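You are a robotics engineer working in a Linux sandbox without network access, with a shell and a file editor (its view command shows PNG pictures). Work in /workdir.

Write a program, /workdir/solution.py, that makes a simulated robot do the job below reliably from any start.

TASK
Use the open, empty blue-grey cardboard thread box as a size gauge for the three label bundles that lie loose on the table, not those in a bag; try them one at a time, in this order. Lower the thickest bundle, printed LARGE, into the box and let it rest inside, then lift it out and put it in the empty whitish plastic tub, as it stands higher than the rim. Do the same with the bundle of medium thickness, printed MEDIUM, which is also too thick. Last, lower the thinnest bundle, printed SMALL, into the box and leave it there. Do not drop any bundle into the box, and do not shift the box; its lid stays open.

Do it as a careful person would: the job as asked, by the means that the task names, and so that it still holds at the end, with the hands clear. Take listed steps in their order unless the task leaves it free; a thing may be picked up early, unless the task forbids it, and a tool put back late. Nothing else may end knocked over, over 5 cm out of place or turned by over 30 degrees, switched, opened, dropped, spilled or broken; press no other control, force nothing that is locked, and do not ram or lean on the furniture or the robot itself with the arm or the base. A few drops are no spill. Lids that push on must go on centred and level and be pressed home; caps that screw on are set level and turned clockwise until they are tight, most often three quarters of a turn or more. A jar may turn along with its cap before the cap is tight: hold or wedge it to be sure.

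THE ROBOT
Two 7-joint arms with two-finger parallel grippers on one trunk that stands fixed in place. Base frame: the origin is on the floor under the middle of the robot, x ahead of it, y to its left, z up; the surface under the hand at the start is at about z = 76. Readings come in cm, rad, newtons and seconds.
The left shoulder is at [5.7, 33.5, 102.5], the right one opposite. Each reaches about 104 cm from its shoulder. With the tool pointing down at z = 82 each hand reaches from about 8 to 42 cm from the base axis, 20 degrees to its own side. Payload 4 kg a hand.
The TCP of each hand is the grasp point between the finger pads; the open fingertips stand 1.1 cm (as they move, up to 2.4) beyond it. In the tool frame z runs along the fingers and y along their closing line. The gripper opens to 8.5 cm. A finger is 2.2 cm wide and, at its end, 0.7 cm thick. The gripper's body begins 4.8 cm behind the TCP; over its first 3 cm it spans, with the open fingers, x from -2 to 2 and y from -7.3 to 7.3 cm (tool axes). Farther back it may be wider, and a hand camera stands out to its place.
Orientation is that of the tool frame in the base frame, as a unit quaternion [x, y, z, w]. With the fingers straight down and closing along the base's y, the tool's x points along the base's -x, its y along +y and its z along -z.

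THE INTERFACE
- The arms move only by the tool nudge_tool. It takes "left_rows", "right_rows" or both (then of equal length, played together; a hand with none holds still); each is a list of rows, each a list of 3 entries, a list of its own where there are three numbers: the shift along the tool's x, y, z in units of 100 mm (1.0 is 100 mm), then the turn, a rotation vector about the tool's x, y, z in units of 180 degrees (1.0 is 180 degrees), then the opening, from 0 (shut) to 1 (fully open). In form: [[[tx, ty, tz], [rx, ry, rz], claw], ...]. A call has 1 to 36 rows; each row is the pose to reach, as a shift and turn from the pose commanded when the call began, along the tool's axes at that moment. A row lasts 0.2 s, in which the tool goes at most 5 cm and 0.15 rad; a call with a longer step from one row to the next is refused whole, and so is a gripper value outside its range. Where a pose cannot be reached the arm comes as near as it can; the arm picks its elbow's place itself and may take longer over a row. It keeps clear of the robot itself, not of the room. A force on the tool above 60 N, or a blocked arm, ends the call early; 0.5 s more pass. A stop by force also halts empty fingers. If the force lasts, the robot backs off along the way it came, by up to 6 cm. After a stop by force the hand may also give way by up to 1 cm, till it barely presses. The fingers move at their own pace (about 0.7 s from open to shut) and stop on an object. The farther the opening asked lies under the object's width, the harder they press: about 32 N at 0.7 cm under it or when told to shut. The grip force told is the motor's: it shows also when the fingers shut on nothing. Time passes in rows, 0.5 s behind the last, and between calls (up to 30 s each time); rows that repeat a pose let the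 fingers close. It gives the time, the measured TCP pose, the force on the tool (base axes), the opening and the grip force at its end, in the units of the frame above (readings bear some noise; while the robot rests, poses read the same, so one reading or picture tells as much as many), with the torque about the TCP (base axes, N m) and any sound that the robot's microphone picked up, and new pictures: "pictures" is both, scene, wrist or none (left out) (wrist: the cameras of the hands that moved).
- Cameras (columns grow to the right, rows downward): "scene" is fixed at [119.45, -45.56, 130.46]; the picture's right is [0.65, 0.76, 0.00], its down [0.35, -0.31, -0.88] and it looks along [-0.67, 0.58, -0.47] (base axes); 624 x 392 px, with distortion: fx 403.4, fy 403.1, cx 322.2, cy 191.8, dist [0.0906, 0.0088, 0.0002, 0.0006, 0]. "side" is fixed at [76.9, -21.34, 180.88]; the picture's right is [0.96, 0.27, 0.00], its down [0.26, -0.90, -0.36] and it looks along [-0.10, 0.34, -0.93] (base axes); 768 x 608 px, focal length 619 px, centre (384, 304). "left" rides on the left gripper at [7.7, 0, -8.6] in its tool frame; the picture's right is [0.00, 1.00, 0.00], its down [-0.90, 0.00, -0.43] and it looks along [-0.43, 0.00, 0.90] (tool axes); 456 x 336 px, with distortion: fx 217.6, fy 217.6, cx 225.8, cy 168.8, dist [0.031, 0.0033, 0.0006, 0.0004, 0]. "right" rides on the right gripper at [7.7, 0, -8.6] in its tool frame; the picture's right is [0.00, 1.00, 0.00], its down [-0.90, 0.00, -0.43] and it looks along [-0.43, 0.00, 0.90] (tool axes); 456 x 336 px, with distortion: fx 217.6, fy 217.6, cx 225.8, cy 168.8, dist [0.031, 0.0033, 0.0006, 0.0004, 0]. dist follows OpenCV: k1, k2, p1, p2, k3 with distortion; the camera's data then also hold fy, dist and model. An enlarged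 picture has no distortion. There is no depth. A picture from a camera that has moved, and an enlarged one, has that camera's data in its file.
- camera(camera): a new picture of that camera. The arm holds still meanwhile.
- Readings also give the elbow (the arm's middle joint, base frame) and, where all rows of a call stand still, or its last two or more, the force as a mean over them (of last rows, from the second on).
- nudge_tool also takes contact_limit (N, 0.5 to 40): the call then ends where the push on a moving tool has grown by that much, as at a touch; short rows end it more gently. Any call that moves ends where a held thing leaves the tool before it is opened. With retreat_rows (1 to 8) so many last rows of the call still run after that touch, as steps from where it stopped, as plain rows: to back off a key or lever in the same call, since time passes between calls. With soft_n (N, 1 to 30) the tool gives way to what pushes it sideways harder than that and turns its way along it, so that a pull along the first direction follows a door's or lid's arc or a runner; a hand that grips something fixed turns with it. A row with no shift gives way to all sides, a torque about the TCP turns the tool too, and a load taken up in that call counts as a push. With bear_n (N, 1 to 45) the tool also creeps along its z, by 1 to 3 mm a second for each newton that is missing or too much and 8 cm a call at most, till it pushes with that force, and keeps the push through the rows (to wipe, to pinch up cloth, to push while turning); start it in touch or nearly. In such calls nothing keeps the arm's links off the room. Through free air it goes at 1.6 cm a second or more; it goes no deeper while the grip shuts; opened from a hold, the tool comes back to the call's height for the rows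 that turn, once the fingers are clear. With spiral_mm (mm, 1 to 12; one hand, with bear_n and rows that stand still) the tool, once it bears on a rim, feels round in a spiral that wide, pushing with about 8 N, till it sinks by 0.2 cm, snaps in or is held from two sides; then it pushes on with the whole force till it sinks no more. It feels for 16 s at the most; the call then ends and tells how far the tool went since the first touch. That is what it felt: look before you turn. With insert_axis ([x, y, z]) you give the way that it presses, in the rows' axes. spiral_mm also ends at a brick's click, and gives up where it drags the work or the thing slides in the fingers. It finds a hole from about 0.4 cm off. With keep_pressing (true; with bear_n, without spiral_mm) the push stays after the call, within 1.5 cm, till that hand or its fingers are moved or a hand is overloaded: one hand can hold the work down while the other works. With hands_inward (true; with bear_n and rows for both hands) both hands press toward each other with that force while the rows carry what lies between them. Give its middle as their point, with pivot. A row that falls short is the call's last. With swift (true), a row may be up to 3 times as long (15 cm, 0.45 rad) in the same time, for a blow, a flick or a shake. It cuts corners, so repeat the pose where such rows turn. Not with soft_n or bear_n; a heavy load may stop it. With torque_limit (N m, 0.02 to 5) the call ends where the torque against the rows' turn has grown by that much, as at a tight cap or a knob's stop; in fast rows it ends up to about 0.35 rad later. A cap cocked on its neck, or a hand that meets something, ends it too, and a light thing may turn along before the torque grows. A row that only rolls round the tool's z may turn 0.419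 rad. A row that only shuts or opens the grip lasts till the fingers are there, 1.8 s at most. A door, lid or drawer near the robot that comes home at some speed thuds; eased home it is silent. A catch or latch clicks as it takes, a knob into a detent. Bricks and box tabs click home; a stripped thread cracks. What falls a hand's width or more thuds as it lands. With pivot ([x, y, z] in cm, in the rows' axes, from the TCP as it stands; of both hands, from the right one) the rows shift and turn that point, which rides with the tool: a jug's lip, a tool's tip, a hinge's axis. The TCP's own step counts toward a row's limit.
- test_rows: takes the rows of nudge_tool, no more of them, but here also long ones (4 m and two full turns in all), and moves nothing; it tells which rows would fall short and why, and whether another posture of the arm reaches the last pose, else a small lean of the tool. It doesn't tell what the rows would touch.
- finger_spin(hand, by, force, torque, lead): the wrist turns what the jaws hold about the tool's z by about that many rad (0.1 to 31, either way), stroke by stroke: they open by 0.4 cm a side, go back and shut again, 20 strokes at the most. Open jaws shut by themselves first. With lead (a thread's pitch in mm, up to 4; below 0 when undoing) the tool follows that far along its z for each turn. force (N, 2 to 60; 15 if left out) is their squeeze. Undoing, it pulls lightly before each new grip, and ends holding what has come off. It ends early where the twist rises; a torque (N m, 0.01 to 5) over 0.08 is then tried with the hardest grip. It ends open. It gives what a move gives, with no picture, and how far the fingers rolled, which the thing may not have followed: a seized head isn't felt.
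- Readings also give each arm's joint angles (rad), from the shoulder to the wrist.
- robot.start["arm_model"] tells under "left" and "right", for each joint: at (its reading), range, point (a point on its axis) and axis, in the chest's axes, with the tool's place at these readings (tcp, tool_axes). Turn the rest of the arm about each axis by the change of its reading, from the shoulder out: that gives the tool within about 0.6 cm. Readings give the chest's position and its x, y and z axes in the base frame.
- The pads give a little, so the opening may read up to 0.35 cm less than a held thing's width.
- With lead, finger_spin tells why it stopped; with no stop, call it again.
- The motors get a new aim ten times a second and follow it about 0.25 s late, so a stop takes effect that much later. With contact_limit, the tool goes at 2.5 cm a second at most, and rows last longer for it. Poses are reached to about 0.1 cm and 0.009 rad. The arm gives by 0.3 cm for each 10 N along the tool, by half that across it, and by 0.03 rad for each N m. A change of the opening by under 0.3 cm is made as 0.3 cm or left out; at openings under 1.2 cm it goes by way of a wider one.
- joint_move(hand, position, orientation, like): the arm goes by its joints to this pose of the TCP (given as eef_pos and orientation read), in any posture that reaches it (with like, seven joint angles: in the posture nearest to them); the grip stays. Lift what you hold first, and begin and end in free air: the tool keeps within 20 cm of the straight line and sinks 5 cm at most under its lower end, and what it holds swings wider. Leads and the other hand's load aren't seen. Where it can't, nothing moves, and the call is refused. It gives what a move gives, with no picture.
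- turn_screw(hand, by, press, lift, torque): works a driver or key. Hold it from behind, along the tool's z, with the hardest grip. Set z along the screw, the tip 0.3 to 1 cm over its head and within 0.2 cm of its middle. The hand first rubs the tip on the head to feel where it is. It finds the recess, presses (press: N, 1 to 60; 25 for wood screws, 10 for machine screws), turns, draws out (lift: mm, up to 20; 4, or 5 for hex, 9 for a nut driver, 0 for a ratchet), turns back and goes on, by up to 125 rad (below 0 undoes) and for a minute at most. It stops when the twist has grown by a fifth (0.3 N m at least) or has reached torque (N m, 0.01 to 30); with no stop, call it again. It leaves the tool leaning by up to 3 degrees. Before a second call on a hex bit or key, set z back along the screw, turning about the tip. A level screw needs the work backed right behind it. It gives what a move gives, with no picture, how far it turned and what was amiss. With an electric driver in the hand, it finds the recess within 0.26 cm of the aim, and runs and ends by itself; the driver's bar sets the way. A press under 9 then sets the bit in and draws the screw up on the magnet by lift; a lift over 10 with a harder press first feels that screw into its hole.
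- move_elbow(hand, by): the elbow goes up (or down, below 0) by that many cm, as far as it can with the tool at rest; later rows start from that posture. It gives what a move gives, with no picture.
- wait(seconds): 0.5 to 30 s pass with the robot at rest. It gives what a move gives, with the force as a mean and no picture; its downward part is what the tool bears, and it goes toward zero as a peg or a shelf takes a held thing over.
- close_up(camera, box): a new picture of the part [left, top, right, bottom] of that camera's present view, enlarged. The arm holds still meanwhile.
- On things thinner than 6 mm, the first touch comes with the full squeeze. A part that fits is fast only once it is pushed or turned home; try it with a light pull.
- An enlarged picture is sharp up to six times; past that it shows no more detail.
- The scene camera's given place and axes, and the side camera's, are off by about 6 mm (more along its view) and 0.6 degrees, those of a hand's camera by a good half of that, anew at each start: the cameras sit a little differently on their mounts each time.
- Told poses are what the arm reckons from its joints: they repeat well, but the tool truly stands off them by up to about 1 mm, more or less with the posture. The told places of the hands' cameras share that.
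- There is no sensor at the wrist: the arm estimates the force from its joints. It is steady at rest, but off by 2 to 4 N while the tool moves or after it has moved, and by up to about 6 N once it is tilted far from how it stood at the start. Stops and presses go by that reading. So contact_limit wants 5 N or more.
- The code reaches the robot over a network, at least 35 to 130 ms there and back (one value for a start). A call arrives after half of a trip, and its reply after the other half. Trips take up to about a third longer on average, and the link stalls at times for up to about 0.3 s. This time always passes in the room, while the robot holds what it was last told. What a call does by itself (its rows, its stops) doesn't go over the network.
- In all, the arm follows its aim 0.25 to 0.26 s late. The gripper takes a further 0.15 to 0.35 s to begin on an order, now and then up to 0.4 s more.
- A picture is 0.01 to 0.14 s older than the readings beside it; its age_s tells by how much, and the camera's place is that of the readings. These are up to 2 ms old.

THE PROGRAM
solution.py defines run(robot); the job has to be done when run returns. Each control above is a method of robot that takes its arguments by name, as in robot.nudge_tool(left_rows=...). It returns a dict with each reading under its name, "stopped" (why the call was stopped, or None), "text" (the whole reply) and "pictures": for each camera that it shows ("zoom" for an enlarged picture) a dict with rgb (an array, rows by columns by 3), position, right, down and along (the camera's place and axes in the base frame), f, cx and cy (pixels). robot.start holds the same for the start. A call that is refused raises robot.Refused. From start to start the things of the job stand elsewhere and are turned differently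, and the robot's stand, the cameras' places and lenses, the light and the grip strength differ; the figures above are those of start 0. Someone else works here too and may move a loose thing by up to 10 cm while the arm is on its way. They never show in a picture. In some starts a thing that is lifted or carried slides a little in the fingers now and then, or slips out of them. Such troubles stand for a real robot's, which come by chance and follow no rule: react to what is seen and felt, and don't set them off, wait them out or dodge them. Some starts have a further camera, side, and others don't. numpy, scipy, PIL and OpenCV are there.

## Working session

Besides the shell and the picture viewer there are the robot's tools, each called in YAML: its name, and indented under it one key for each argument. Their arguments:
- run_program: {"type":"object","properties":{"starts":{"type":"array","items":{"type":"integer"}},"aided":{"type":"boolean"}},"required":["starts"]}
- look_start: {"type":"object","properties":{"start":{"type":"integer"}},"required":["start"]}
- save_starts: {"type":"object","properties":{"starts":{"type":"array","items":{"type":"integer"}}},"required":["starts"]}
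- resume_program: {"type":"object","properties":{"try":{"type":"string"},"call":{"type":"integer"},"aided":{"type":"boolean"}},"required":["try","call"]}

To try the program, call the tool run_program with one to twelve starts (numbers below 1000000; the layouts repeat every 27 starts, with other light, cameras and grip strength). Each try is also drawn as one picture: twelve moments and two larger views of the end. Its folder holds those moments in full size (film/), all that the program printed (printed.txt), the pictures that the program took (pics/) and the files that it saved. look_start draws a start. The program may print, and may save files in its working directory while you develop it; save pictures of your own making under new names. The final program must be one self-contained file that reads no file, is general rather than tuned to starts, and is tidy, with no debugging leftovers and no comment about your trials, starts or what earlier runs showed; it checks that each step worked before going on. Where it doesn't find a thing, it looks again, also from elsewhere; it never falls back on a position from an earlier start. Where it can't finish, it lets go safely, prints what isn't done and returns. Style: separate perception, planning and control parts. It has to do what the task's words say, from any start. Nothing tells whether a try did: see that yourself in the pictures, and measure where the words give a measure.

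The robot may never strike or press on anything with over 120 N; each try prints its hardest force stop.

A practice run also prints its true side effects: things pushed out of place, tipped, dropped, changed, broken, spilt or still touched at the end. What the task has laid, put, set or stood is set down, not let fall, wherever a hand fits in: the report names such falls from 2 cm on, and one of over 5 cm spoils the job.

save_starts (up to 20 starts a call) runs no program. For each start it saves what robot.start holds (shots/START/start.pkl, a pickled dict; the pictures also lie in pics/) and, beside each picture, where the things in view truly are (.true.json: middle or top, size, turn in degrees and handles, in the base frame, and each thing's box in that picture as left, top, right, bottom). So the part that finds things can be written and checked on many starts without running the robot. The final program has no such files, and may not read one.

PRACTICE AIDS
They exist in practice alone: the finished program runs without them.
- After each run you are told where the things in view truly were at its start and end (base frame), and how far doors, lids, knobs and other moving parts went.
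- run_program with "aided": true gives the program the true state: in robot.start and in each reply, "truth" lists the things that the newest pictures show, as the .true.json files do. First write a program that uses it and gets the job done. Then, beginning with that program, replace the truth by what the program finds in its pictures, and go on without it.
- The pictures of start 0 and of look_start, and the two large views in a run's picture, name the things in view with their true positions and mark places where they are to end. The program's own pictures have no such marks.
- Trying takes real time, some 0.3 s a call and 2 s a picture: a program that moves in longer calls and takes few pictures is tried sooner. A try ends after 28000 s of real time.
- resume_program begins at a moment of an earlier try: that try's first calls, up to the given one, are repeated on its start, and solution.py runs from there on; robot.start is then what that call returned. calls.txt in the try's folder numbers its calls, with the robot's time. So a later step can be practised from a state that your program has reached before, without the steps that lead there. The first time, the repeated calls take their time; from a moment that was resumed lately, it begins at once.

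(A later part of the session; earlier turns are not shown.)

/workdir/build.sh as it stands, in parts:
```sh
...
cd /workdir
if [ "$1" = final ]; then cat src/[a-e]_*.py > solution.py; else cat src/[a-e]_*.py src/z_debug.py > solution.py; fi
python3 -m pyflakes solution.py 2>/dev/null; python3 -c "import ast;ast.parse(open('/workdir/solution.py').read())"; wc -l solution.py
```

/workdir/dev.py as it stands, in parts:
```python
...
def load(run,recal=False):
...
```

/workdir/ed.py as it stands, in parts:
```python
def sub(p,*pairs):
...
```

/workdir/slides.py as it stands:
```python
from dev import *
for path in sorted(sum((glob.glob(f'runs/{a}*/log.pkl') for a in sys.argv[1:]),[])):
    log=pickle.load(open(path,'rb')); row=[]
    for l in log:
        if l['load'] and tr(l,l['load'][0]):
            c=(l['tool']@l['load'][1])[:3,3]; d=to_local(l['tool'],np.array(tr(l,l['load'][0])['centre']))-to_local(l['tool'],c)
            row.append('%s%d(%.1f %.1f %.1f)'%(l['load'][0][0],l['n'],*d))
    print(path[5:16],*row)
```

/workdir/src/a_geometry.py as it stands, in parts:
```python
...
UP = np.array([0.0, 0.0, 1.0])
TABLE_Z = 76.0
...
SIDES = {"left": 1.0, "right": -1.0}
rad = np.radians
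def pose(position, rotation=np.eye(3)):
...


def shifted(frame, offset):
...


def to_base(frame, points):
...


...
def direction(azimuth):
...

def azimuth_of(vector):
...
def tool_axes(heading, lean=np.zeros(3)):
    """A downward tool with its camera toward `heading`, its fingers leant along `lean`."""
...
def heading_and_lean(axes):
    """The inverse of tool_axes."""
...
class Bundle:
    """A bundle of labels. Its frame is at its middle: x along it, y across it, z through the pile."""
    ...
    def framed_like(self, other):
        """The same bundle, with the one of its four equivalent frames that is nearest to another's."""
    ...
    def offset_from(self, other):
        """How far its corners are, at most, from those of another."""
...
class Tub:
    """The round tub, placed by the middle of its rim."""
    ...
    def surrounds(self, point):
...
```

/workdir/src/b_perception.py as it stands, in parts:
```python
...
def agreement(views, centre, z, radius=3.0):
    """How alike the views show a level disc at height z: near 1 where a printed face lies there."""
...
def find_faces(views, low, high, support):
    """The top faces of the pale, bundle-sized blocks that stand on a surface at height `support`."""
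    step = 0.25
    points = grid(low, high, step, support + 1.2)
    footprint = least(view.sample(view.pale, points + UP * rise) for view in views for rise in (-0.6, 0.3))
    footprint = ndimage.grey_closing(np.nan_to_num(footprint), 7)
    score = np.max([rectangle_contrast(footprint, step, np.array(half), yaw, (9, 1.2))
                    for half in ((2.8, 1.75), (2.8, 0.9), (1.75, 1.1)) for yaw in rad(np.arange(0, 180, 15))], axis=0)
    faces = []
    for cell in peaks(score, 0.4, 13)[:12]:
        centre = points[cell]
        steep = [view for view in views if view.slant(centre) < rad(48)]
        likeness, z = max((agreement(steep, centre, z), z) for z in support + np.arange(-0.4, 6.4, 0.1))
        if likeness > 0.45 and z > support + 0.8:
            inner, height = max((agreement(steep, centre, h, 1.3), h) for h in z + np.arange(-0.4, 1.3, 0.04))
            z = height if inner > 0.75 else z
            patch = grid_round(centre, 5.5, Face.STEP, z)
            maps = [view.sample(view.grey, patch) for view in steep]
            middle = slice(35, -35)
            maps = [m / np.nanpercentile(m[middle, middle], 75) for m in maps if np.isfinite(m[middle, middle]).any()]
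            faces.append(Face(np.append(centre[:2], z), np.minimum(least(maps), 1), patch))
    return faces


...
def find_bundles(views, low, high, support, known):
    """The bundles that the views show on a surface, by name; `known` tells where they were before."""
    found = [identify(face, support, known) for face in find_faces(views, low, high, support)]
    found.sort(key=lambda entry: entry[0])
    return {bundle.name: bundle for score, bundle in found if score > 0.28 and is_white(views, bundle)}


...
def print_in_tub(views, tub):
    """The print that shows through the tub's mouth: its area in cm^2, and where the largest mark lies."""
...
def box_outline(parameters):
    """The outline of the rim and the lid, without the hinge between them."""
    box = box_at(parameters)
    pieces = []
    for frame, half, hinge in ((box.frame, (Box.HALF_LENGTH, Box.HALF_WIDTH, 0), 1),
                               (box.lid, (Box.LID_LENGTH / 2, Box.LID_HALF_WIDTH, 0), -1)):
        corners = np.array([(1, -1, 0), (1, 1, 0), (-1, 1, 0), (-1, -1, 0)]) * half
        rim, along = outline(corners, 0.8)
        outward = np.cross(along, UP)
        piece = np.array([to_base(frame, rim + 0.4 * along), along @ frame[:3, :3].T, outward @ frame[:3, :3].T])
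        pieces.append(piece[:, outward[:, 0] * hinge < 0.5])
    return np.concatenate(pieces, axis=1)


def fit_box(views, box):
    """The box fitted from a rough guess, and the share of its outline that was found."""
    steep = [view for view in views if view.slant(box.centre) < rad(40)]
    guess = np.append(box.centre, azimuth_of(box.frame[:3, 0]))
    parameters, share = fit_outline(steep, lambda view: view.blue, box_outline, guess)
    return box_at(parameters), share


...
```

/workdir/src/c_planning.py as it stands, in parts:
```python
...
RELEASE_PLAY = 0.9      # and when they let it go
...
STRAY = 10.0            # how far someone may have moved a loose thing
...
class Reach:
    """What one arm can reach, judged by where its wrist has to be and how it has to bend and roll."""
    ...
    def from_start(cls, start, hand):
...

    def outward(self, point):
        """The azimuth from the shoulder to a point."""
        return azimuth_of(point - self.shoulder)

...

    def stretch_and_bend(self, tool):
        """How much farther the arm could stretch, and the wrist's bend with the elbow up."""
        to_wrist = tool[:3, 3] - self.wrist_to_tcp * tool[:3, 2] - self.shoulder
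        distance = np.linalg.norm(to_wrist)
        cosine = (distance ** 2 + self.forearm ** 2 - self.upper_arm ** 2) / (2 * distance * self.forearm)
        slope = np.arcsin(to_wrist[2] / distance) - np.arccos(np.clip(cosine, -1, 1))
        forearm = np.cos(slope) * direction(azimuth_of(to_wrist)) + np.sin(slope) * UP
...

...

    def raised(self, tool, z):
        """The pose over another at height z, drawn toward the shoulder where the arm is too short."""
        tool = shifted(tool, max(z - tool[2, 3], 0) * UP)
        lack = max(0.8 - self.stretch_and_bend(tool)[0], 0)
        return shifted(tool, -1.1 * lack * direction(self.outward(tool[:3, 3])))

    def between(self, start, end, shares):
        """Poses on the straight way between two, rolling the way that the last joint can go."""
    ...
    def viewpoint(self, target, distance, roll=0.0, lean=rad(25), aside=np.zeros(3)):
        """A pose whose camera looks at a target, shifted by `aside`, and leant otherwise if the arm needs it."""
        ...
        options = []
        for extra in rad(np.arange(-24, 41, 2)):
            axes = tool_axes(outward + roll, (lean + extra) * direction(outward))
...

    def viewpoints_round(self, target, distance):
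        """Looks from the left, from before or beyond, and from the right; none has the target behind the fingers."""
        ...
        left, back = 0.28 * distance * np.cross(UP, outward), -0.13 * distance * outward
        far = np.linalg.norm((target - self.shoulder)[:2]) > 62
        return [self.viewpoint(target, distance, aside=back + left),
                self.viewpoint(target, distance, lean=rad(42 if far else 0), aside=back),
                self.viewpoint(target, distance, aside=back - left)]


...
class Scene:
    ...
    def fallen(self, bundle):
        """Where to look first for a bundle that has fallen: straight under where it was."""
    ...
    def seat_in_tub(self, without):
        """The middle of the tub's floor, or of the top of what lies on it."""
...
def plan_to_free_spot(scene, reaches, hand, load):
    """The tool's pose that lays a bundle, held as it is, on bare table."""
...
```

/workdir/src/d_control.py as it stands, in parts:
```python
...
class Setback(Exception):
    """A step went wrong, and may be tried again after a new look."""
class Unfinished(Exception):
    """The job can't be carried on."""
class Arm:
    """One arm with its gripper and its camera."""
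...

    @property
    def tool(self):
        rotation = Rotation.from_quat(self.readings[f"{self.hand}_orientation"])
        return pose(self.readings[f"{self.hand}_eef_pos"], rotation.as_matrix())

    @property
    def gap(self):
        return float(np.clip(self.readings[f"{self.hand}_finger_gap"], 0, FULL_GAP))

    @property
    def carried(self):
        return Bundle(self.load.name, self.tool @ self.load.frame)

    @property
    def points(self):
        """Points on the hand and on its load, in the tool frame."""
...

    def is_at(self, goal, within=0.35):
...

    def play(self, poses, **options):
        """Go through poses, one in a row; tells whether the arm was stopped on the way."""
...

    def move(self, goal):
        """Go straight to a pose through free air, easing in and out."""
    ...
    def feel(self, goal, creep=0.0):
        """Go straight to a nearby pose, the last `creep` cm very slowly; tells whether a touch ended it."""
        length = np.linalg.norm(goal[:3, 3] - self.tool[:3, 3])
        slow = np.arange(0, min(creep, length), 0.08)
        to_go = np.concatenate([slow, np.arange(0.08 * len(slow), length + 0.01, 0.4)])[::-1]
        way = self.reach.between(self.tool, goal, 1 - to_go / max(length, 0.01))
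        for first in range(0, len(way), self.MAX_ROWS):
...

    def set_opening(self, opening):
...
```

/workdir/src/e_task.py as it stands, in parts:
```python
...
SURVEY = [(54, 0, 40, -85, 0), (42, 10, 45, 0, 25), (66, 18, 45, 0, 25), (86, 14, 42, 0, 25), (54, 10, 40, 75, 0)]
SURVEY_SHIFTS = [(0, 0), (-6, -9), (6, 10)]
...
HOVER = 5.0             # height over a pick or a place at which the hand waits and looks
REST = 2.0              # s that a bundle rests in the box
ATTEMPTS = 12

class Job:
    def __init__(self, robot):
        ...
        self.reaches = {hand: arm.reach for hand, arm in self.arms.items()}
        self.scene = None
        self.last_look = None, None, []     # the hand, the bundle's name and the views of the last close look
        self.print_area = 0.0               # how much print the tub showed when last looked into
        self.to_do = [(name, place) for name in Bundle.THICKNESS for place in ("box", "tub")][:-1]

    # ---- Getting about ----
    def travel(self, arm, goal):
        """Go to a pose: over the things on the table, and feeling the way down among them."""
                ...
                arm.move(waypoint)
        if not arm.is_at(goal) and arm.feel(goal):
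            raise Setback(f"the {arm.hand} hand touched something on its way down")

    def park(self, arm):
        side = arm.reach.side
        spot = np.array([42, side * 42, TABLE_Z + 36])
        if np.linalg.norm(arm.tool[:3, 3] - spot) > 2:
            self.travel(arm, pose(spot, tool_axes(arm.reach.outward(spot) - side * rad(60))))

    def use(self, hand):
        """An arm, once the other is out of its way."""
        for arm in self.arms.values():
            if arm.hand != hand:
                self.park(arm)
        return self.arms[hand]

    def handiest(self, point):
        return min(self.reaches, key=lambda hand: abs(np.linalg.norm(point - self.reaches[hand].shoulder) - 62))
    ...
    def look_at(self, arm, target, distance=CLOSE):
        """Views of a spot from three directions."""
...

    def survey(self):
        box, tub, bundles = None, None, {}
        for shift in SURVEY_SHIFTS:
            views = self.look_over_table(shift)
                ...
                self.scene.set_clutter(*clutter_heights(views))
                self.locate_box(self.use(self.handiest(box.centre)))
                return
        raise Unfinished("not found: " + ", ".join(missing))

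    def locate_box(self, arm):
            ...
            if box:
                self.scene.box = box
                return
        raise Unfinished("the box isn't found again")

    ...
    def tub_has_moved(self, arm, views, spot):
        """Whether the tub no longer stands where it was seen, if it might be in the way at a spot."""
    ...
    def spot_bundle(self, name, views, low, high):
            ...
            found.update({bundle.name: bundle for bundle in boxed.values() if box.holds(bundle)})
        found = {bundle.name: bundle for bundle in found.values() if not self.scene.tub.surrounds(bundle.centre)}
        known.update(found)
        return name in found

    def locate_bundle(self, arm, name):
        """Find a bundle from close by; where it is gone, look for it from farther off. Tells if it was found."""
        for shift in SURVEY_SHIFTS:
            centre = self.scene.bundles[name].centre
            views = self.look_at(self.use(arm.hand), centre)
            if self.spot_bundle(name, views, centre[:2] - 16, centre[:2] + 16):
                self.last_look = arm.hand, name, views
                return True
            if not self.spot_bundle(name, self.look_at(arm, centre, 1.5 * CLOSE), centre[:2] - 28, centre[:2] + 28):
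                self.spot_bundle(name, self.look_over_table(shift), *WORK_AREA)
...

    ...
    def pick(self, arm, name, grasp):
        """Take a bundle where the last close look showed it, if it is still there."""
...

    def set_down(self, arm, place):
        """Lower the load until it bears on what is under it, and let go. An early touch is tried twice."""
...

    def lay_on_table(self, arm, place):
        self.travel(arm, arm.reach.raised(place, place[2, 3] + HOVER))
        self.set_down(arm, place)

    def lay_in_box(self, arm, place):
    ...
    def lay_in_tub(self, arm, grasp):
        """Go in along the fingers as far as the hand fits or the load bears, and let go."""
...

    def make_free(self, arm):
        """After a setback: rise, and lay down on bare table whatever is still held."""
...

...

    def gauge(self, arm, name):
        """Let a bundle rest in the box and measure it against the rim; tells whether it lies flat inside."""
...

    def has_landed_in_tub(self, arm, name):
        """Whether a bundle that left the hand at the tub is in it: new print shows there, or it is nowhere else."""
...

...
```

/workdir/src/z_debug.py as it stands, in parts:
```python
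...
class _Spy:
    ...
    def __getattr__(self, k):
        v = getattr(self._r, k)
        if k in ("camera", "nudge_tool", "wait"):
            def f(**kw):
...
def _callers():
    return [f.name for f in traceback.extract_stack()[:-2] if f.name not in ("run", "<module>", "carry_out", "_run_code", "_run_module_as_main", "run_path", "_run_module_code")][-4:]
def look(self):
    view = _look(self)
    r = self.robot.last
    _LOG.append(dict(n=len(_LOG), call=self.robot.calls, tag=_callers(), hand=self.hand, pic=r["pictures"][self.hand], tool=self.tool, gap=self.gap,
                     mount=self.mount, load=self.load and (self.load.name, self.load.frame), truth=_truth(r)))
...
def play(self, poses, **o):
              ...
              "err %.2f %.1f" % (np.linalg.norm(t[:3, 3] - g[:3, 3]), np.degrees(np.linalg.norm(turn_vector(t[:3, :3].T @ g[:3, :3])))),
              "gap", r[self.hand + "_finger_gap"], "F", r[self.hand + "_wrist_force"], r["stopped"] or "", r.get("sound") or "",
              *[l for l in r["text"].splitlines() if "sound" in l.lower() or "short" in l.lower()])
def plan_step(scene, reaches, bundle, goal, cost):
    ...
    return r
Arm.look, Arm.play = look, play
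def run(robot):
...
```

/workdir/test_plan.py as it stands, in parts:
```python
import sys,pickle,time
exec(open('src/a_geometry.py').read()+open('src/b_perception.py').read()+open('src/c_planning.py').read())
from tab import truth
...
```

```bash
cd /workdir; cat > a_tmp.py <<'E'
from ed import *
# ---- perception
sub('b_perception.py',
'inner, height = max((agreement(steep, centre, h, 1.3), h) for h in z + np.arange(-0.4, 1.3, 0.04))',
'inner, height = max((agreement(steep, centre, h, 1.7), h) for h in z + np.arange(-0.4, 1.3, 0.04))',
'if score > 0.28 and is_white','if score > 0.35 and is_white',
'''    """The outline of the rim and the lid, without the hinge between them."""
''','''    """The outline of the rim and the lid, without the hinge; a fifth parameter widens it as blur does."""
''',
'''        piece = np.array([to_base(frame, rim + 0.4 * along), along @ frame[:3, :3].T, outward @ frame[:3, :3].T])
''','''        rim = rim + 0.4 * along + sum(parameters[4:]) * outward
        piece = np.array([to_base(frame, rim), along @ frame[:3, :3].T, outward @ frame[:3, :3].T])
''',
'''    guess = np.append(box.centre, azimuth_of(box.frame[:3, 0]))
''','''    guess = np.array([*box.centre, azimuth_of(box.frame[:3, 0])] + [0.0] * (len(steep) > 1))
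''')
# ---- reach
between('c_planning.py','    def stretch_and_bend(','    def raised(','''    def posture(self, tool):
        """How much farther the arm could stretch, the wrist's bend with the elbow up, and its least bend.

        The least bend is that over all places of the elbow; near 0 the wrist may flip over.
        """
        to_wrist = tool[:3, 3] - self.wrist_to_tcp * tool[:3, 2] - self.shoulder
        distance = np.linalg.norm(to_wrist)
        cosine = (distance ** 2 + self.forearm ** 2 - self.upper_arm ** 2) / (2 * distance * self.forearm)
        spread = np.arccos(np.clip(cosine, -1, 1))
        slope = np.arcsin(to_wrist[2] / distance) - spread
        forearm = np.cos(slope) * direction(azimuth_of(to_wrist)) + np.sin(slope) * UP
        bend, off_line = np.arccos(np.clip([forearm @ tool[:3, 2], to_wrist @ tool[:3, 2] / distance], -1, 1))
        return self.upper_arm + self.forearm - distance, bend, off_line - spread

    def strain(self, tool):
        """0 for an easy pose, more near a limit, infinite beyond."""
        stretch, bend, least_bend = self.posture(tool)
        roll = abs(self.roll(tool))
        if stretch < 0.4 or least_bend < 0.25 or bend > 1.85 or roll > rad(140):
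            return np.inf
        return (0.15 * max(3 - stretch, 0) + 3 * max(1 - stretch, 0)
                + 2 * max(0.5 - least_bend, 0) + 2 * max(bend - 1.65, 0) + 0.1 * roll ** 2)

''')
sub('c_planning.py','self.stretch_and_bend(tool)[0]','self.posture(tool)[0]',
'for extra in rad(np.arange(-24, 41, 2)):','for extra in rad(np.arange(-44, 45, 2)):',
'''        far = np.linalg.norm((target - self.shoulder)[:2]) > 62
        return [self.viewpoint(target, distance, aside=back + left),
                self.viewpoint(target, distance, lean=rad(42 if far else 0), aside=back),
                self.viewpoint(target, distance, aside=back - left)]
''','''        first, last = (self.viewpoint(target, distance, aside=back + side) for side in (left, -left))
        middle = max((self.viewpoint(target, distance, lean=rad(lean), aside=back) for lean in (0, 45)),
                     key=lambda tool: np.linalg.norm(2 * tool[:3, 2] - first[:3, 2] - last[:3, 2]))
        return [first, middle, last]
''')
# ---- control
sub('d_control.py',
'''    def play(self, poses, **options):''','''    @property
    def is_wound_up(self):
        """Whether the wrist has flipped over, or a rolling joint is near its end."""
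        joints = np.array(self.readings[f"{self.hand}_joint angles"])
        return joints[5] < 0 or np.abs(joints[::2]).max() > 2.95

    def unwind(self):
        """Go by the joints to a high pose, in the posture that the plans count on: elbow up, wrist bent down."""
        spot = np.array([55, self.reach.side * 28, TABLE_Z + 34])
        outward = self.reach.outward(spot)
        orientation = Rotation.from_matrix(tool_axes(outward, rad(15) * direction(outward))).as_quat()
        self.readings = self.robot.joint_move(hand=self.hand, position=spot.tolist(), orientation=orientation.tolist(),
                                              like=[-self.reach.side * outward, 0.3, 0, 1.4, 0, 1.2, 0])

    def play(self, poses, **options):''',
'''        slow = np.arange(0, min(creep, length), 0.08)
        to_go = np.concatenate([slow, np.arange(0.08 * len(slow), length + 0.01, 0.4)])[::-1]
''','''        slow = np.arange(0, min(creep, length), 0.1)
        to_go = np.concatenate([slow, np.arange(0.1 * len(slow), length + 0.01, 0.4)])[::-1]
''',
'''    def look(self):
''','''    def look(self):
        """A view from the hand's camera, once the arm has come to rest."""
        self.readings = self.robot.wait(seconds=0.5)
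''')
# ---- task
sub('e_task.py',
'''        self.print_area = 0.0               # how much print the tub showed when last looked into
''','''        self.print_area = 0.0               # how much print the tub showed when last looked into
        self.detours = 0                    # how often the present step has laid its bundle on the table
''',
'''        if not arm.is_at(goal) and arm.feel(goal):
            raise Setback(f"the {arm.hand} hand touched something on its way down")
''','''        if not arm.is_at(over_goal, 1.5):
            raise Setback(f"the {arm.hand} arm falls short")
        if not arm.is_at(goal) and arm.feel(goal):
            raise Setback(f"the {arm.hand} hand touched something on its way down")
''',
'''    def park(self, arm):
        side = arm.reach.side
        spot = np.array([42, side * 42, TABLE_Z + 36])
        if np.linalg.norm(arm.tool[:3, 3] - spot) > 2:
            self.travel(arm, pose(spot, tool_axes(arm.reach.outward(spot) - side * rad(60))))
''','''    def park(self, arm):
        if not arm.is_at(arm.reach.parking, 2):
            self.travel(arm, arm.reach.parking)
''',
'''                self.locate_box(self.use(self.handiest(box.centre)))
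                return
''','''                return True
''',
'''    def survey(self):
''','''    def survey(self):
        """Find all things of the job, looking again from other places for any that is missing."""
''',
'''                self.scene.box = box
                return
''','''                self.scene.box = box
                return True
''',
'''        found = {bundle.name: bundle for bundle in found.values() if not self.scene.tub.surrounds(bundle.centre)}
        known.update(found)
        return name in found
''','''        found = {bundle.name: bundle for bundle in found.values() if not self.scene.tub.surrounds(bundle.centre)}
        for bundle in found.values():
            strayed = np.linalg.norm(bundle.centre - known[bundle.name].centre)
            if bundle.name == name or (bundle.lies_flat and strayed < STRAY + 2):
                known[bundle.name] = bundle
        return name in found
''',
'''        """Find a bundle from close by; where it is gone, look for it from farther off. Tells if it was found."""
        for shift in SURVEY_SHIFTS:
''','''        """Find a bundle from close by; where it is gone, look for it from farther off. Tells if it was found."""
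        self.last_look = None, None, []
        for shift in SURVEY_SHIFTS:
''')
between('e_task.py','    def set_down(','    def lay_on_table(','''    def set_down(self, arm, place, leeway=1.5):
        """Lower the load until it bears on what is under it, at most `leeway` too early, and let go."""
        hover, below = arm.tool, shifted(place, -1.5 * UP)
        touched = arm.feel(below, creep=2.1)
        if touched and arm.tool[2, 3] > place[2, 3] + 0.4:
            touched = arm.feel(below, creep=2.1)
        if not touched:
            raise Setback(f"nothing was felt under {arm.load.name}")
        if arm.tool[2, 3] > place[2, 3] + leeway:
            raise Setback(f"{arm.load.name} touched something too early")
        self.let_go(arm, hover)

''')
sub('e_task.py','''    def lay_on_table(self, arm, place):
        self.travel(arm, arm.reach.raised(place, place[2, 3] + HOVER))
        self.set_down(arm, place)
''','''    def lay_on_table(self, arm, place, leeway=1.5):
        self.travel(arm, arm.reach.raised(place, place[2, 3] + HOVER))
        self.set_down(arm, place, leeway)
''')
between('e_task.py','    def make_free(','    def gauge(','''    def recover(self, arm):
        """After a setback: rise, straighten the arm out, and lay whatever is still held on bare table."""
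        if arm.lost:
            self.scene.bundles[arm.lost.name] = self.scene.fallen(arm.lost)
        if not arm.load:
            arm.set_opening(max(arm.opening, arm.gap) + RELEASE_PLAY)
        if self.scene and self.scene.tub.surrounds(arm.tool[:3, 3] - 2.5 * UP):
            arm.move(shifted(arm.tool, -12 * arm.tool[:3, 2]))
        else:
            arm.move(arm.reach.raised(arm.tool, min(arm.tool[2, 3] + HOVER, TABLE_Z + 20)))
        if arm.is_wound_up:
            arm.move(arm.reach.raised(arm.tool, TABLE_Z + 28))
            arm.unwind()
        if arm.load:
            self.lay_on_table(arm, plan_to_free_spot(self.scene, self.reaches, arm.hand, arm.load), leeway=HOVER)

    # ---- The steps of the job ----

    def advance(self, name, goal):
        """Look at a bundle or carry it, toward the box or the tub; tells whether it has been seen to be there."""
        if goal == "tub" and self.has_landed_in_tub(name):
            return True
        bundle = self.scene.bundles[name]
        plan_to_goal = {"box": plan_to_box, "tub": plan_to_tub}[goal]
        carry, final = plan_step(self.scene, self.reaches, bundle, plan_to_goal, 1.2 + 2 * self.detours)
        arm = self.use(carry.hand if carry else self.handiest(bundle.centre))
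        if self.last_look[:2] != (arm.hand, name):
            if not self.locate_bundle(arm, name):
                raise Unfinished(f"{name} isn't found again")
            seen = self.scene.bundles[name]
            if self.tub_has_moved(arm, self.last_look[2], seen.centre) or seen.offset_from(bundle) > 0.6 or not carry:
                return False
            self.scene.bundles[name] = seen.framed_like(bundle)
        if not carry:
            raise Unfinished(f"there is no way to take {name} to the {goal}")
        self.pick(arm, name, carry.grasp)
        if not final:
            self.detours += 1
            self.lay_on_table(arm, carry.place)
        elif goal == "tub":
            self.lay_in_tub(arm, carry.grasp)
        else:
            self.lay_in_box(arm, carry.place)
            return self.gauge(arm, name)
        return False

''')
between('e_task.py','    def has_landed_in_tub(',None,'''    def has_landed_in_tub(self, name):
        """Whether a bundle that left the hand at the tub is in it: new print shows there, or it is nowhere else."""
        scene, arm = self.scene, self.at_work
        at_tub = np.linalg.norm((scene.bundles[name].centre - scene.tub.centre)[:2]) < Tub.RADIUS + 2
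        if not at_tub or self.last_look[1] == name:
            return False
        views = self.look_at(arm, scene.tub.centre, 22)
        if self.tub_has_moved(arm, views, scene.tub.centre):
            views = self.look_at(arm, scene.tub.centre, 22)
        area, mark = print_in_tub(views, scene.tub)
        changed = area > self.print_area + 0.4 or (area > 0.4 and mark[2] > scene.seat_in_tub(name)[2] + 1.2)
        if not changed and self.locate_bundle(arm, name):
            return False
        self.print_area = area
        thickness = Bundle.THICKNESS[name]
        top = np.clip(mark[2] - scene.tub.floor, thickness, thickness + 3.2) + scene.tub.floor
        scene.bundles[name] = Bundle(name, pose(np.append(mark[:2], top - thickness / 2)))
        print(f"{name} lies in the tub")
        return True

    def persist(self, step):
        """Repeat a step until it tells that it has worked, recovering from each setback on the way."""
        for _ in range(ATTEMPTS):
            try:
                if self.upset:
                    self.recover(self.at_work)
                    self.upset = False
                if step():
                    return
            except (Setback, self.robot.Refused) as setback:
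                print(setback)
                self.upset = True
        raise Unfinished(f"a step didn't work in {ATTEMPTS} attempts")

    def carry_out(self):
        self.persist(self.survey)
        self.persist(lambda: self.locate_box(self.use(self.handiest(self.scene.box.centre))))
        while self.to_do:
            self.detours = 0
            self.persist(lambda: self.advance(*self.to_do[0]))
            self.to_do.pop(0)

    def clear_hands(self):
        """Lay down whatever is still held, and take both hands away."""
        self.upset = self.upset or self.at_work.load is not None
        self.persist(lambda: all(self.use(hand) for hand in sorted(SIDES, key=self.at_work.hand.__eq__)))


def run(robot):
    job = Job(robot)
    for part in (job.carry_out, job.clear_hands):
        try:
            part()
        except Unfinished as trouble:
            print("Stopped:", trouble)
    if job.to_do:
        print("Not done:", "; ".join(f"{name} into the {goal}" for name, goal in job.to_do))
    else:
        print("Done: LARGE and MEDIUM are in the tub, SMALL is in the box")
''')
sub('e_task.py','''        self.scene = None
''','''        self.at_work = self.arms["left"]    # the arm that moves; the other waits out of its way
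        self.upset = False                  # whether that arm has yet to recover from a setback
        self.scene = None
''','''        for arm in self.arms.values():
            if arm.hand != hand:
                self.park(arm)
        return self.arms[hand]
''','''        for arm in self.arms.values():
            if arm.hand != hand:
                self.park(arm)
        self.at_work = self.arms[hand]
        return self.at_work
''','''        if not arm.is_at(arm.reach.parking, 2):
            self.travel(arm, arm.reach.parking)
''','''        if not arm.is_at(arm.reach.parking, 2):
            self.at_work = arm
            self.travel(arm, arm.reach.parking)
''','''        self.persist(lambda: all(self.use(hand) for hand in sorted(SIDES, key=self.at_work.hand.__eq__)))
''','''        self.persist(self.park_both)
''','''    def use(self, hand):''','''    def park_both(self):
        for arm in self.arms.values():
            self.park(arm)
        return True

    def use(self, hand):''','ATTEMPTS = 12','ATTEMPTS = 16')
sub('c_planning.py','''    def outward(self, point):''','''    @property
    def parking(self):
        """A pose high up on the arm's own side, where it is out of the way."""
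        spot = np.array([42, self.side * 42, TABLE_Z + 36])
        return pose(spot, tool_axes(self.outward(spot) - self.side * rad(60)))

    def outward(self, point):''')
# ---- debug
sub('z_debug.py','''"gap", r[self.hand + "_finger_gap"], "F", r[self.hand + "_wrist_force"],''',
'''"gap", r[self.hand + "_finger_gap"], "F", r[self.hand + "_wrist_force"], "J", np.round(r[self.hand + "_joint angles"], 1).tolist(), "lb %.2f" % self.reach.posture(t)[2],''',
'''if k in ("camera", "nudge_tool", "wait"):''','''if k in ("camera", "nudge_tool", "wait", "joint_move", "move_elbow"):''',
'''if f.name not in ("run",''','''if f.name not in ("persist", "<lambda>", "run",''',
'''Arm.look, Arm.play = look, play''','''_let_go = Job.let_go
def let_go(self, arm, way_out):
    if self.scene.tub.surrounds(arm.tool[:3, 3]):
        arm.look()
    _let_go(self, arm, way_out)
Job.let_go = let_go
Arm.look, Arm.play = look, play''')
E
python3 a_tmp.py; ./build.sh; cat test_plan.py | head -40
```

```text
1566 solution.py
import sys,pickle,time
exec(open('src/a_geometry.py').read()+open('src/b_perception.py').read()+open('src/c_planning.py').read())
from tab import truth
def scene_of(n):
    T=truth(n); s=pickle.load(open(f'shots/{n}/start.pkl','rb'))
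    B={}
    for k,t in T.items():
        if k.startswith('bundle'):
            nm=k.split()[3]; B[nm]=Bundle(nm,pose(t['centre'],turn(UP*rad(t['yaw']+90))))
    sc=Scene(box_at(np.append(np.array(T['top thread box']['centre'])+1.2*UP,rad(1))),Tub(np.array(T['spare tub']['centre'])+5.9*UP),B)
    tb=grid(*WORK_AREA,1.0,TABLE_Z); r=np.array(T['tied label rolls']['centre'])
    H=np.where(np.linalg.norm((tb-r)[...,:2],axis=-1)<6,12,0)+np.where(np.linalg.norm((tb-r-[18,-1,0])[...,:2],axis=-1)<12.5,6,0)
    sc.set_clutter(tb,H)
    return sc,{h:Reach.from_start(s,h) for h in SIDES}
def desc(c,sc,b,tub):
    z=c.grasp.hold; f=c.place@z
    lean=np.degrees(np.arcsin(c.pick[2,0]))
    s='%s%+.0f%s'%(c.hand[0],lean,'L' if c.grasp.width>4 else '')
    if tub: 
        sup=max([sc.tub.floor]+[o.top for o in sc.bundles.values() if o is not b and sc.tub.surrounds(o.centre)])
        s+=' t%.0f p%.0f fall%.1f low%.1f'%(np.degrees(np.arcsin(c.place[2,0])),np.degrees(np.arccos(min(1,abs(f[2,2])))),f[2,3]-b.half[2]-sup,to_base(f,block_corners(b.half))[:,2].min()-sup)
    return s
if __name__=='__main__':
  for n in map(int,sys.argv[1:]):
    sc,R=scene_of(n); t0=time.time(); out=''
    for nm in Bundle.THICKNESS:
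        out+=' | '+nm[0]+':'
        for goal in (plan_to_box,plan_to_tub)[:1 if nm=='SMALL' else 2]:
            for k in range(3):
                b=sc.bundles[nm]
                c,done=plan_step(sc,R,b,goal,1.2 if k==0 else 3)
                if c is None: out+=' NONE'; break
                out+=' '+desc(c,sc,b,done and goal is plan_to_tub)+(';' if done else '>')
                f=c.place@c.grasp.hold
                if done and goal is plan_to_tub: f=pose([f[0,3],f[1,3],sc.tub.floor+b.half[2]])
                sc.bundles[nm]=Bundle(nm,f)
                if done: break
    print(n,out,'%.0fs'%(time.time()-t0),flush=True)
```

```bash
cd /workdir; (python3 test_plan.py $(seq 0 2 26) > /tmp/p1.txt & python3 test_plan.py $(seq 1 2 26) > /tmp/p2.txt; wait); sort -n /tmp/p1.txt /tmp/p2.txt | cut -c1-175; cat > a_tmp.py <<'E'
from dev import *
s=pickle.load(open('shots/9/start.pkl','rb'))
R=Reach.from_start(s,'right')
print(R.strain(R.parking))
for x,y,d,roll,lean in SURVEY:
    t=R.viewpoint(np.array([x,-y,76.]),d,-rad(roll),rad(lean)); print(t[:3,3],np.degrees(heading_and_lean(t[:3,:3])[1]),np.array(R.posture(t)))
for dist in (27,40):
  for r in (25,35,45,55,62,70,78,86,92):
    P=R.viewpoints_round(R.shoulder*[1,1,0]+[r,0,78],dist)
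    print(dist,r,[int(np.degrees(heading_and_lean(t[:3,:3])[1][0])) for t in P],['%.2f'%R.strain(t) for t in P],[int(t[2,3]) for t in P])
E
python3 a_tmp.py
```

```text
0  | L: r+22; r+15> l-7 t10 p18 fall1.4 low0.7; | M: r+15; r+15> l+7 t10 p2 fall0.2 low0.1; | S: r+15; 2s
1  | L: r+15; r+15> l+22 t30 p7 fall3.9 low3.5; | M: r+15; r+15> l+0 t35 p35 fall1.4 low0.0; | S: r+15; 2s
2  | L: r+8; r+8 t5 p2 fall1.6 low1.4; | M: r+15; r+8 t5 p2 fall0.1 low0.0; | S: r+8; 1s
3  | L: r+15; r+15> l+7 t35 p27 fall3.7 low2.5; | M: r+15; r+15> l+0 t40 p40 fall1.9 low0.3; | S: r+15; 2s
4  | L: r+7; r+7> l+0 t10 p10 fall1.4 low0.9; | M: r+8; r+7> l+7 t10 p2 fall0.2 low0.1; | S: r+7; 2s
5  | L: r+15; r+15 t15 p0 fall2.0 low2.0; | M: r+15; r+15 t15 p0 fall0.0 low0.0; | S: r+15; 1s
6  | L: r+8; r+8> l+0 t30 p30 fall2.9 low1.7; | M: r+8; r+8> l+15 t30 p15 fall0.7 low0.0; | S: r+8; 2s
7  | L: r+15; r+15> l+7 t35 p27 fall3.7 low2.5; | M: r+15; r+15> l+0 t35 p35 fall1.6 low0.2; | S: r+15; 2s
8  | L: r+7; r+8> l+7 t5 p2 fall1.6 low1.4; | M: r+7; r+7 t20 p13 fall0.6 low0.0; | S: r+7; 1s
9  | L: r+8; r+8 t15 p8 fall1.8 low1.5; | M: r+7; r+15 t15 p0 fall0.1 low0.1; | S: r+8; 1s
10  | L: r+15; r+8> l+0 t5 p5 fall1.6 low1.3; | M: r+7; r+8> l+7 t5 p2 fall0.1 low0.0; | S: r+8; 2s
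11  | L: r+7; r+8> l+22 t30 p8 fall3.0 low2.7; | M: r+7; r+8 t30 p23 fall1.9 low0.9; | S: r+7; 2s
12  | L: l+7L> r+7; r+8 t0 p7 fall1.5 low1.2; | M: r+8; r+7 t5 p2 fall0.1 low0.0; | S: r+8; 3s
13  | L: r+7; r+7> l+0 t15 p15 fall1.6 low1.0; | M: r+8; r+15 t20 p5 fall0.5 low0.3; | S: r+7; 1s
14  | L: r+7; r+8> l+0 t5 p5 fall1.6 low1.3; | M: r+7; r+8 t20 p13 fall0.6 low0.0; | S: r+8; 1s
15  | L: r+7; r+8> l+0 t15 p15 fall1.6 low1.0; | M: l+0> r+7; r+8> l+15 t15 p0 fall0.1 low0.1; | S: r+8; 2s
16  | L: r+23; r+15> l+0 t10 p10 fall1.4 low0.9; | M: r+15; r+15 t25 p10 fall0.8 low0.3; | S: r+15; 1s
17  | L: l+0> r+15; r+15 t20 p5 fall2.5 low2.2; | M: r+15; r+15 t20 p5 fall0.2 low0.0; | S: r+15; 2s
18  | L: l+0> r+7; r+7> l+0 t0 p0 fall1.5 low1.5; | M: l+0> r+7; r+8> l+0 t0 p0 fall0.0 low0.0; | S: r+7; 3s
19  | L: r+8; r+8> l-7 t20 p27 fall1.8 low0.7; | M: r+15; r+8> l+7 t20 p12 fall0.6 low0.0; | S: r+7; 2s
20  | L: r+7; r+7 t20 p13 fall1.9 low1.3; | M: r+15; r+22 t20 p2 fall0.1 low0.0; | S: r+7; 1s
21  | L: r+7; r+8> l-7 t25 p32 fall2.2 low0.9; | M: r+8; r+8> l+7 t25 p18 fall0.8 low0.0; | S: r+7; 2s
22  | L: r+15; r+15> l-7 t25 p32 fall2.2 low0.9; | M: r+15; r+15> l+7 t25 p18 fall0.8 low0.0; | S: r+15; 2s
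23  | L: r+15; r+15> l-7 t30 p37 fall2.8 low1.4; | M: r+15; r+15> l-7 t30 p37 fall1.5 low0.1; | S: r+15; 2s
24  | L: r+23L> r+15; r+15> l+0 t10 p10 fall1.4 low0.9; | M: r+15; r+15 t25 p10 fall0.8 low0.3; | S: r+15; 3s
25  | L: r+15; r+15> l+0 t10 p10 fall1.4 low0.9; | M: r+15; r+15> l+7 t10 p2 fall0.2 low0.1; | S: r+15; 2s
0.10966227112321512
[ 49.25   8.23 103.52] [ 0.  0. -0.] [5.65 1.6  1.6 ]
[ 39.51 -11.63 109.96] [20.9  13.71 -0.  ] [29.1   0.93  0.93]
[ 63.11 -18.75 109.96] [24.2   6.26 -0.  ] [15.69  1.01  1.01]
[ 80.99 -15.22 106.67] [28.17  6.87 -0.  ] [4.17 1.14 1.14]
[ 60.25 -17.15 103.52] [ 0.  0. -0.] [8.69 1.51 1.51]
27 25 [25, 0, 25] ['0.02', '0.00', '0.02'] [93, 93, 93]
27 35 [19, 0, 19] ['0.01', '0.00', '0.01'] [94, 93, 94]
27 45 [19, 0, 19] ['0.00', '0.00', '0.00'] [94, 93, 94]
27 55 [23, 0, 23] ['0.02', '0.00', '0.02'] [94, 93, 94]
27 62 [25, 0, 25] ['0.00', '0.00', '0.00'] [93, 93, 93]
27 70 [25, 6, 25] ['0.00', '0.00', '0.00'] [93, 94, 93]
27 78 [25, 14, 25] ['0.00', '0.00', '0.00'] [93, 94, 93]
27 86 [25, 35, 25] ['0.00', '0.00', '0.00'] [93, 93, 93]
27 92 [31, 39, 31] ['0.00', '0.00', '0.00'] [93, 92, 93]
40 25 [25, 53, 25] ['0.03', '0.00', '0.03'] [106, 102, 106]
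40 35 [25, 0, 25] ['0.02', '0.00', '0.02'] [106, 105, 106]
40 45 [25, 0, 25] ['0.01', '0.00', '0.01'] [106, 105, 106]
40 55 [25, 0, 25] ['0.01', '0.00', '0.01'] [106, 105, 106]
40 62 [25, 6, 25] ['0.00', '0.00', '0.00'] [106, 106, 106]
40 70 [25, 37, 25] ['0.00', '0.02', '0.00'] [106, 105, 106]
40 78 [25, 37, 25] ['0.00', '0.00', '0.00'] [106, 105, 106]
40 86 [29, 41, 29] ['0.00', '0.01', '0.00'] [106, 105, 106]
40 92 [33, 42, 33] ['0.00', '0.00', '0.00'] [106, 104, 106]Traceback (most recent call last):
  File "/workdir/test_plan.py", line 25, in <module>
    sc,R=scene_of(n); t0=time.time(); out=''
         ~~~~~~~~^^^
  File "/workdir/test_plan.py", line 11, in scene_of
    tb=grid(*WORK_AREA,1.0,TABLE_Z); r=np.array(T['tied label rolls']['centre'])
                                                ~^^^^^^^^^^^^^^^^^^^^
KeyError: 'tied label rolls'
```

```bash
cd /workdir && ls && wc -l src/*.py && cat build.sh
```

```text
a_tmp.py
build.sh
cand.py
dev.py
ed.py
hgt.py
lib0.py
moves.py
pics
runs
shots
show.py
slides.py
solution.py
src
start0
tab.py
test_perc.py
test_plan.py
v
  233 src/a_geometry.py
  397 src/b_perception.py
  386 src/c_planning.py
  125 src/d_control.py
  359 src/e_task.py
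   66 src/z_debug.py
 1566 total
#!/bin/sh
cd /workdir
if [ "$1" = final ]; then cat src/[a-e]_*.py > solution.py; else cat src/[a-e]_*.py src/z_debug.py > solution.py; fi
python3 -m pyflakes solution.py 2>/dev/null; python3 -c "import ast;ast.parse(open('/workdir/solution.py').read())"; wc -l solution.py
```

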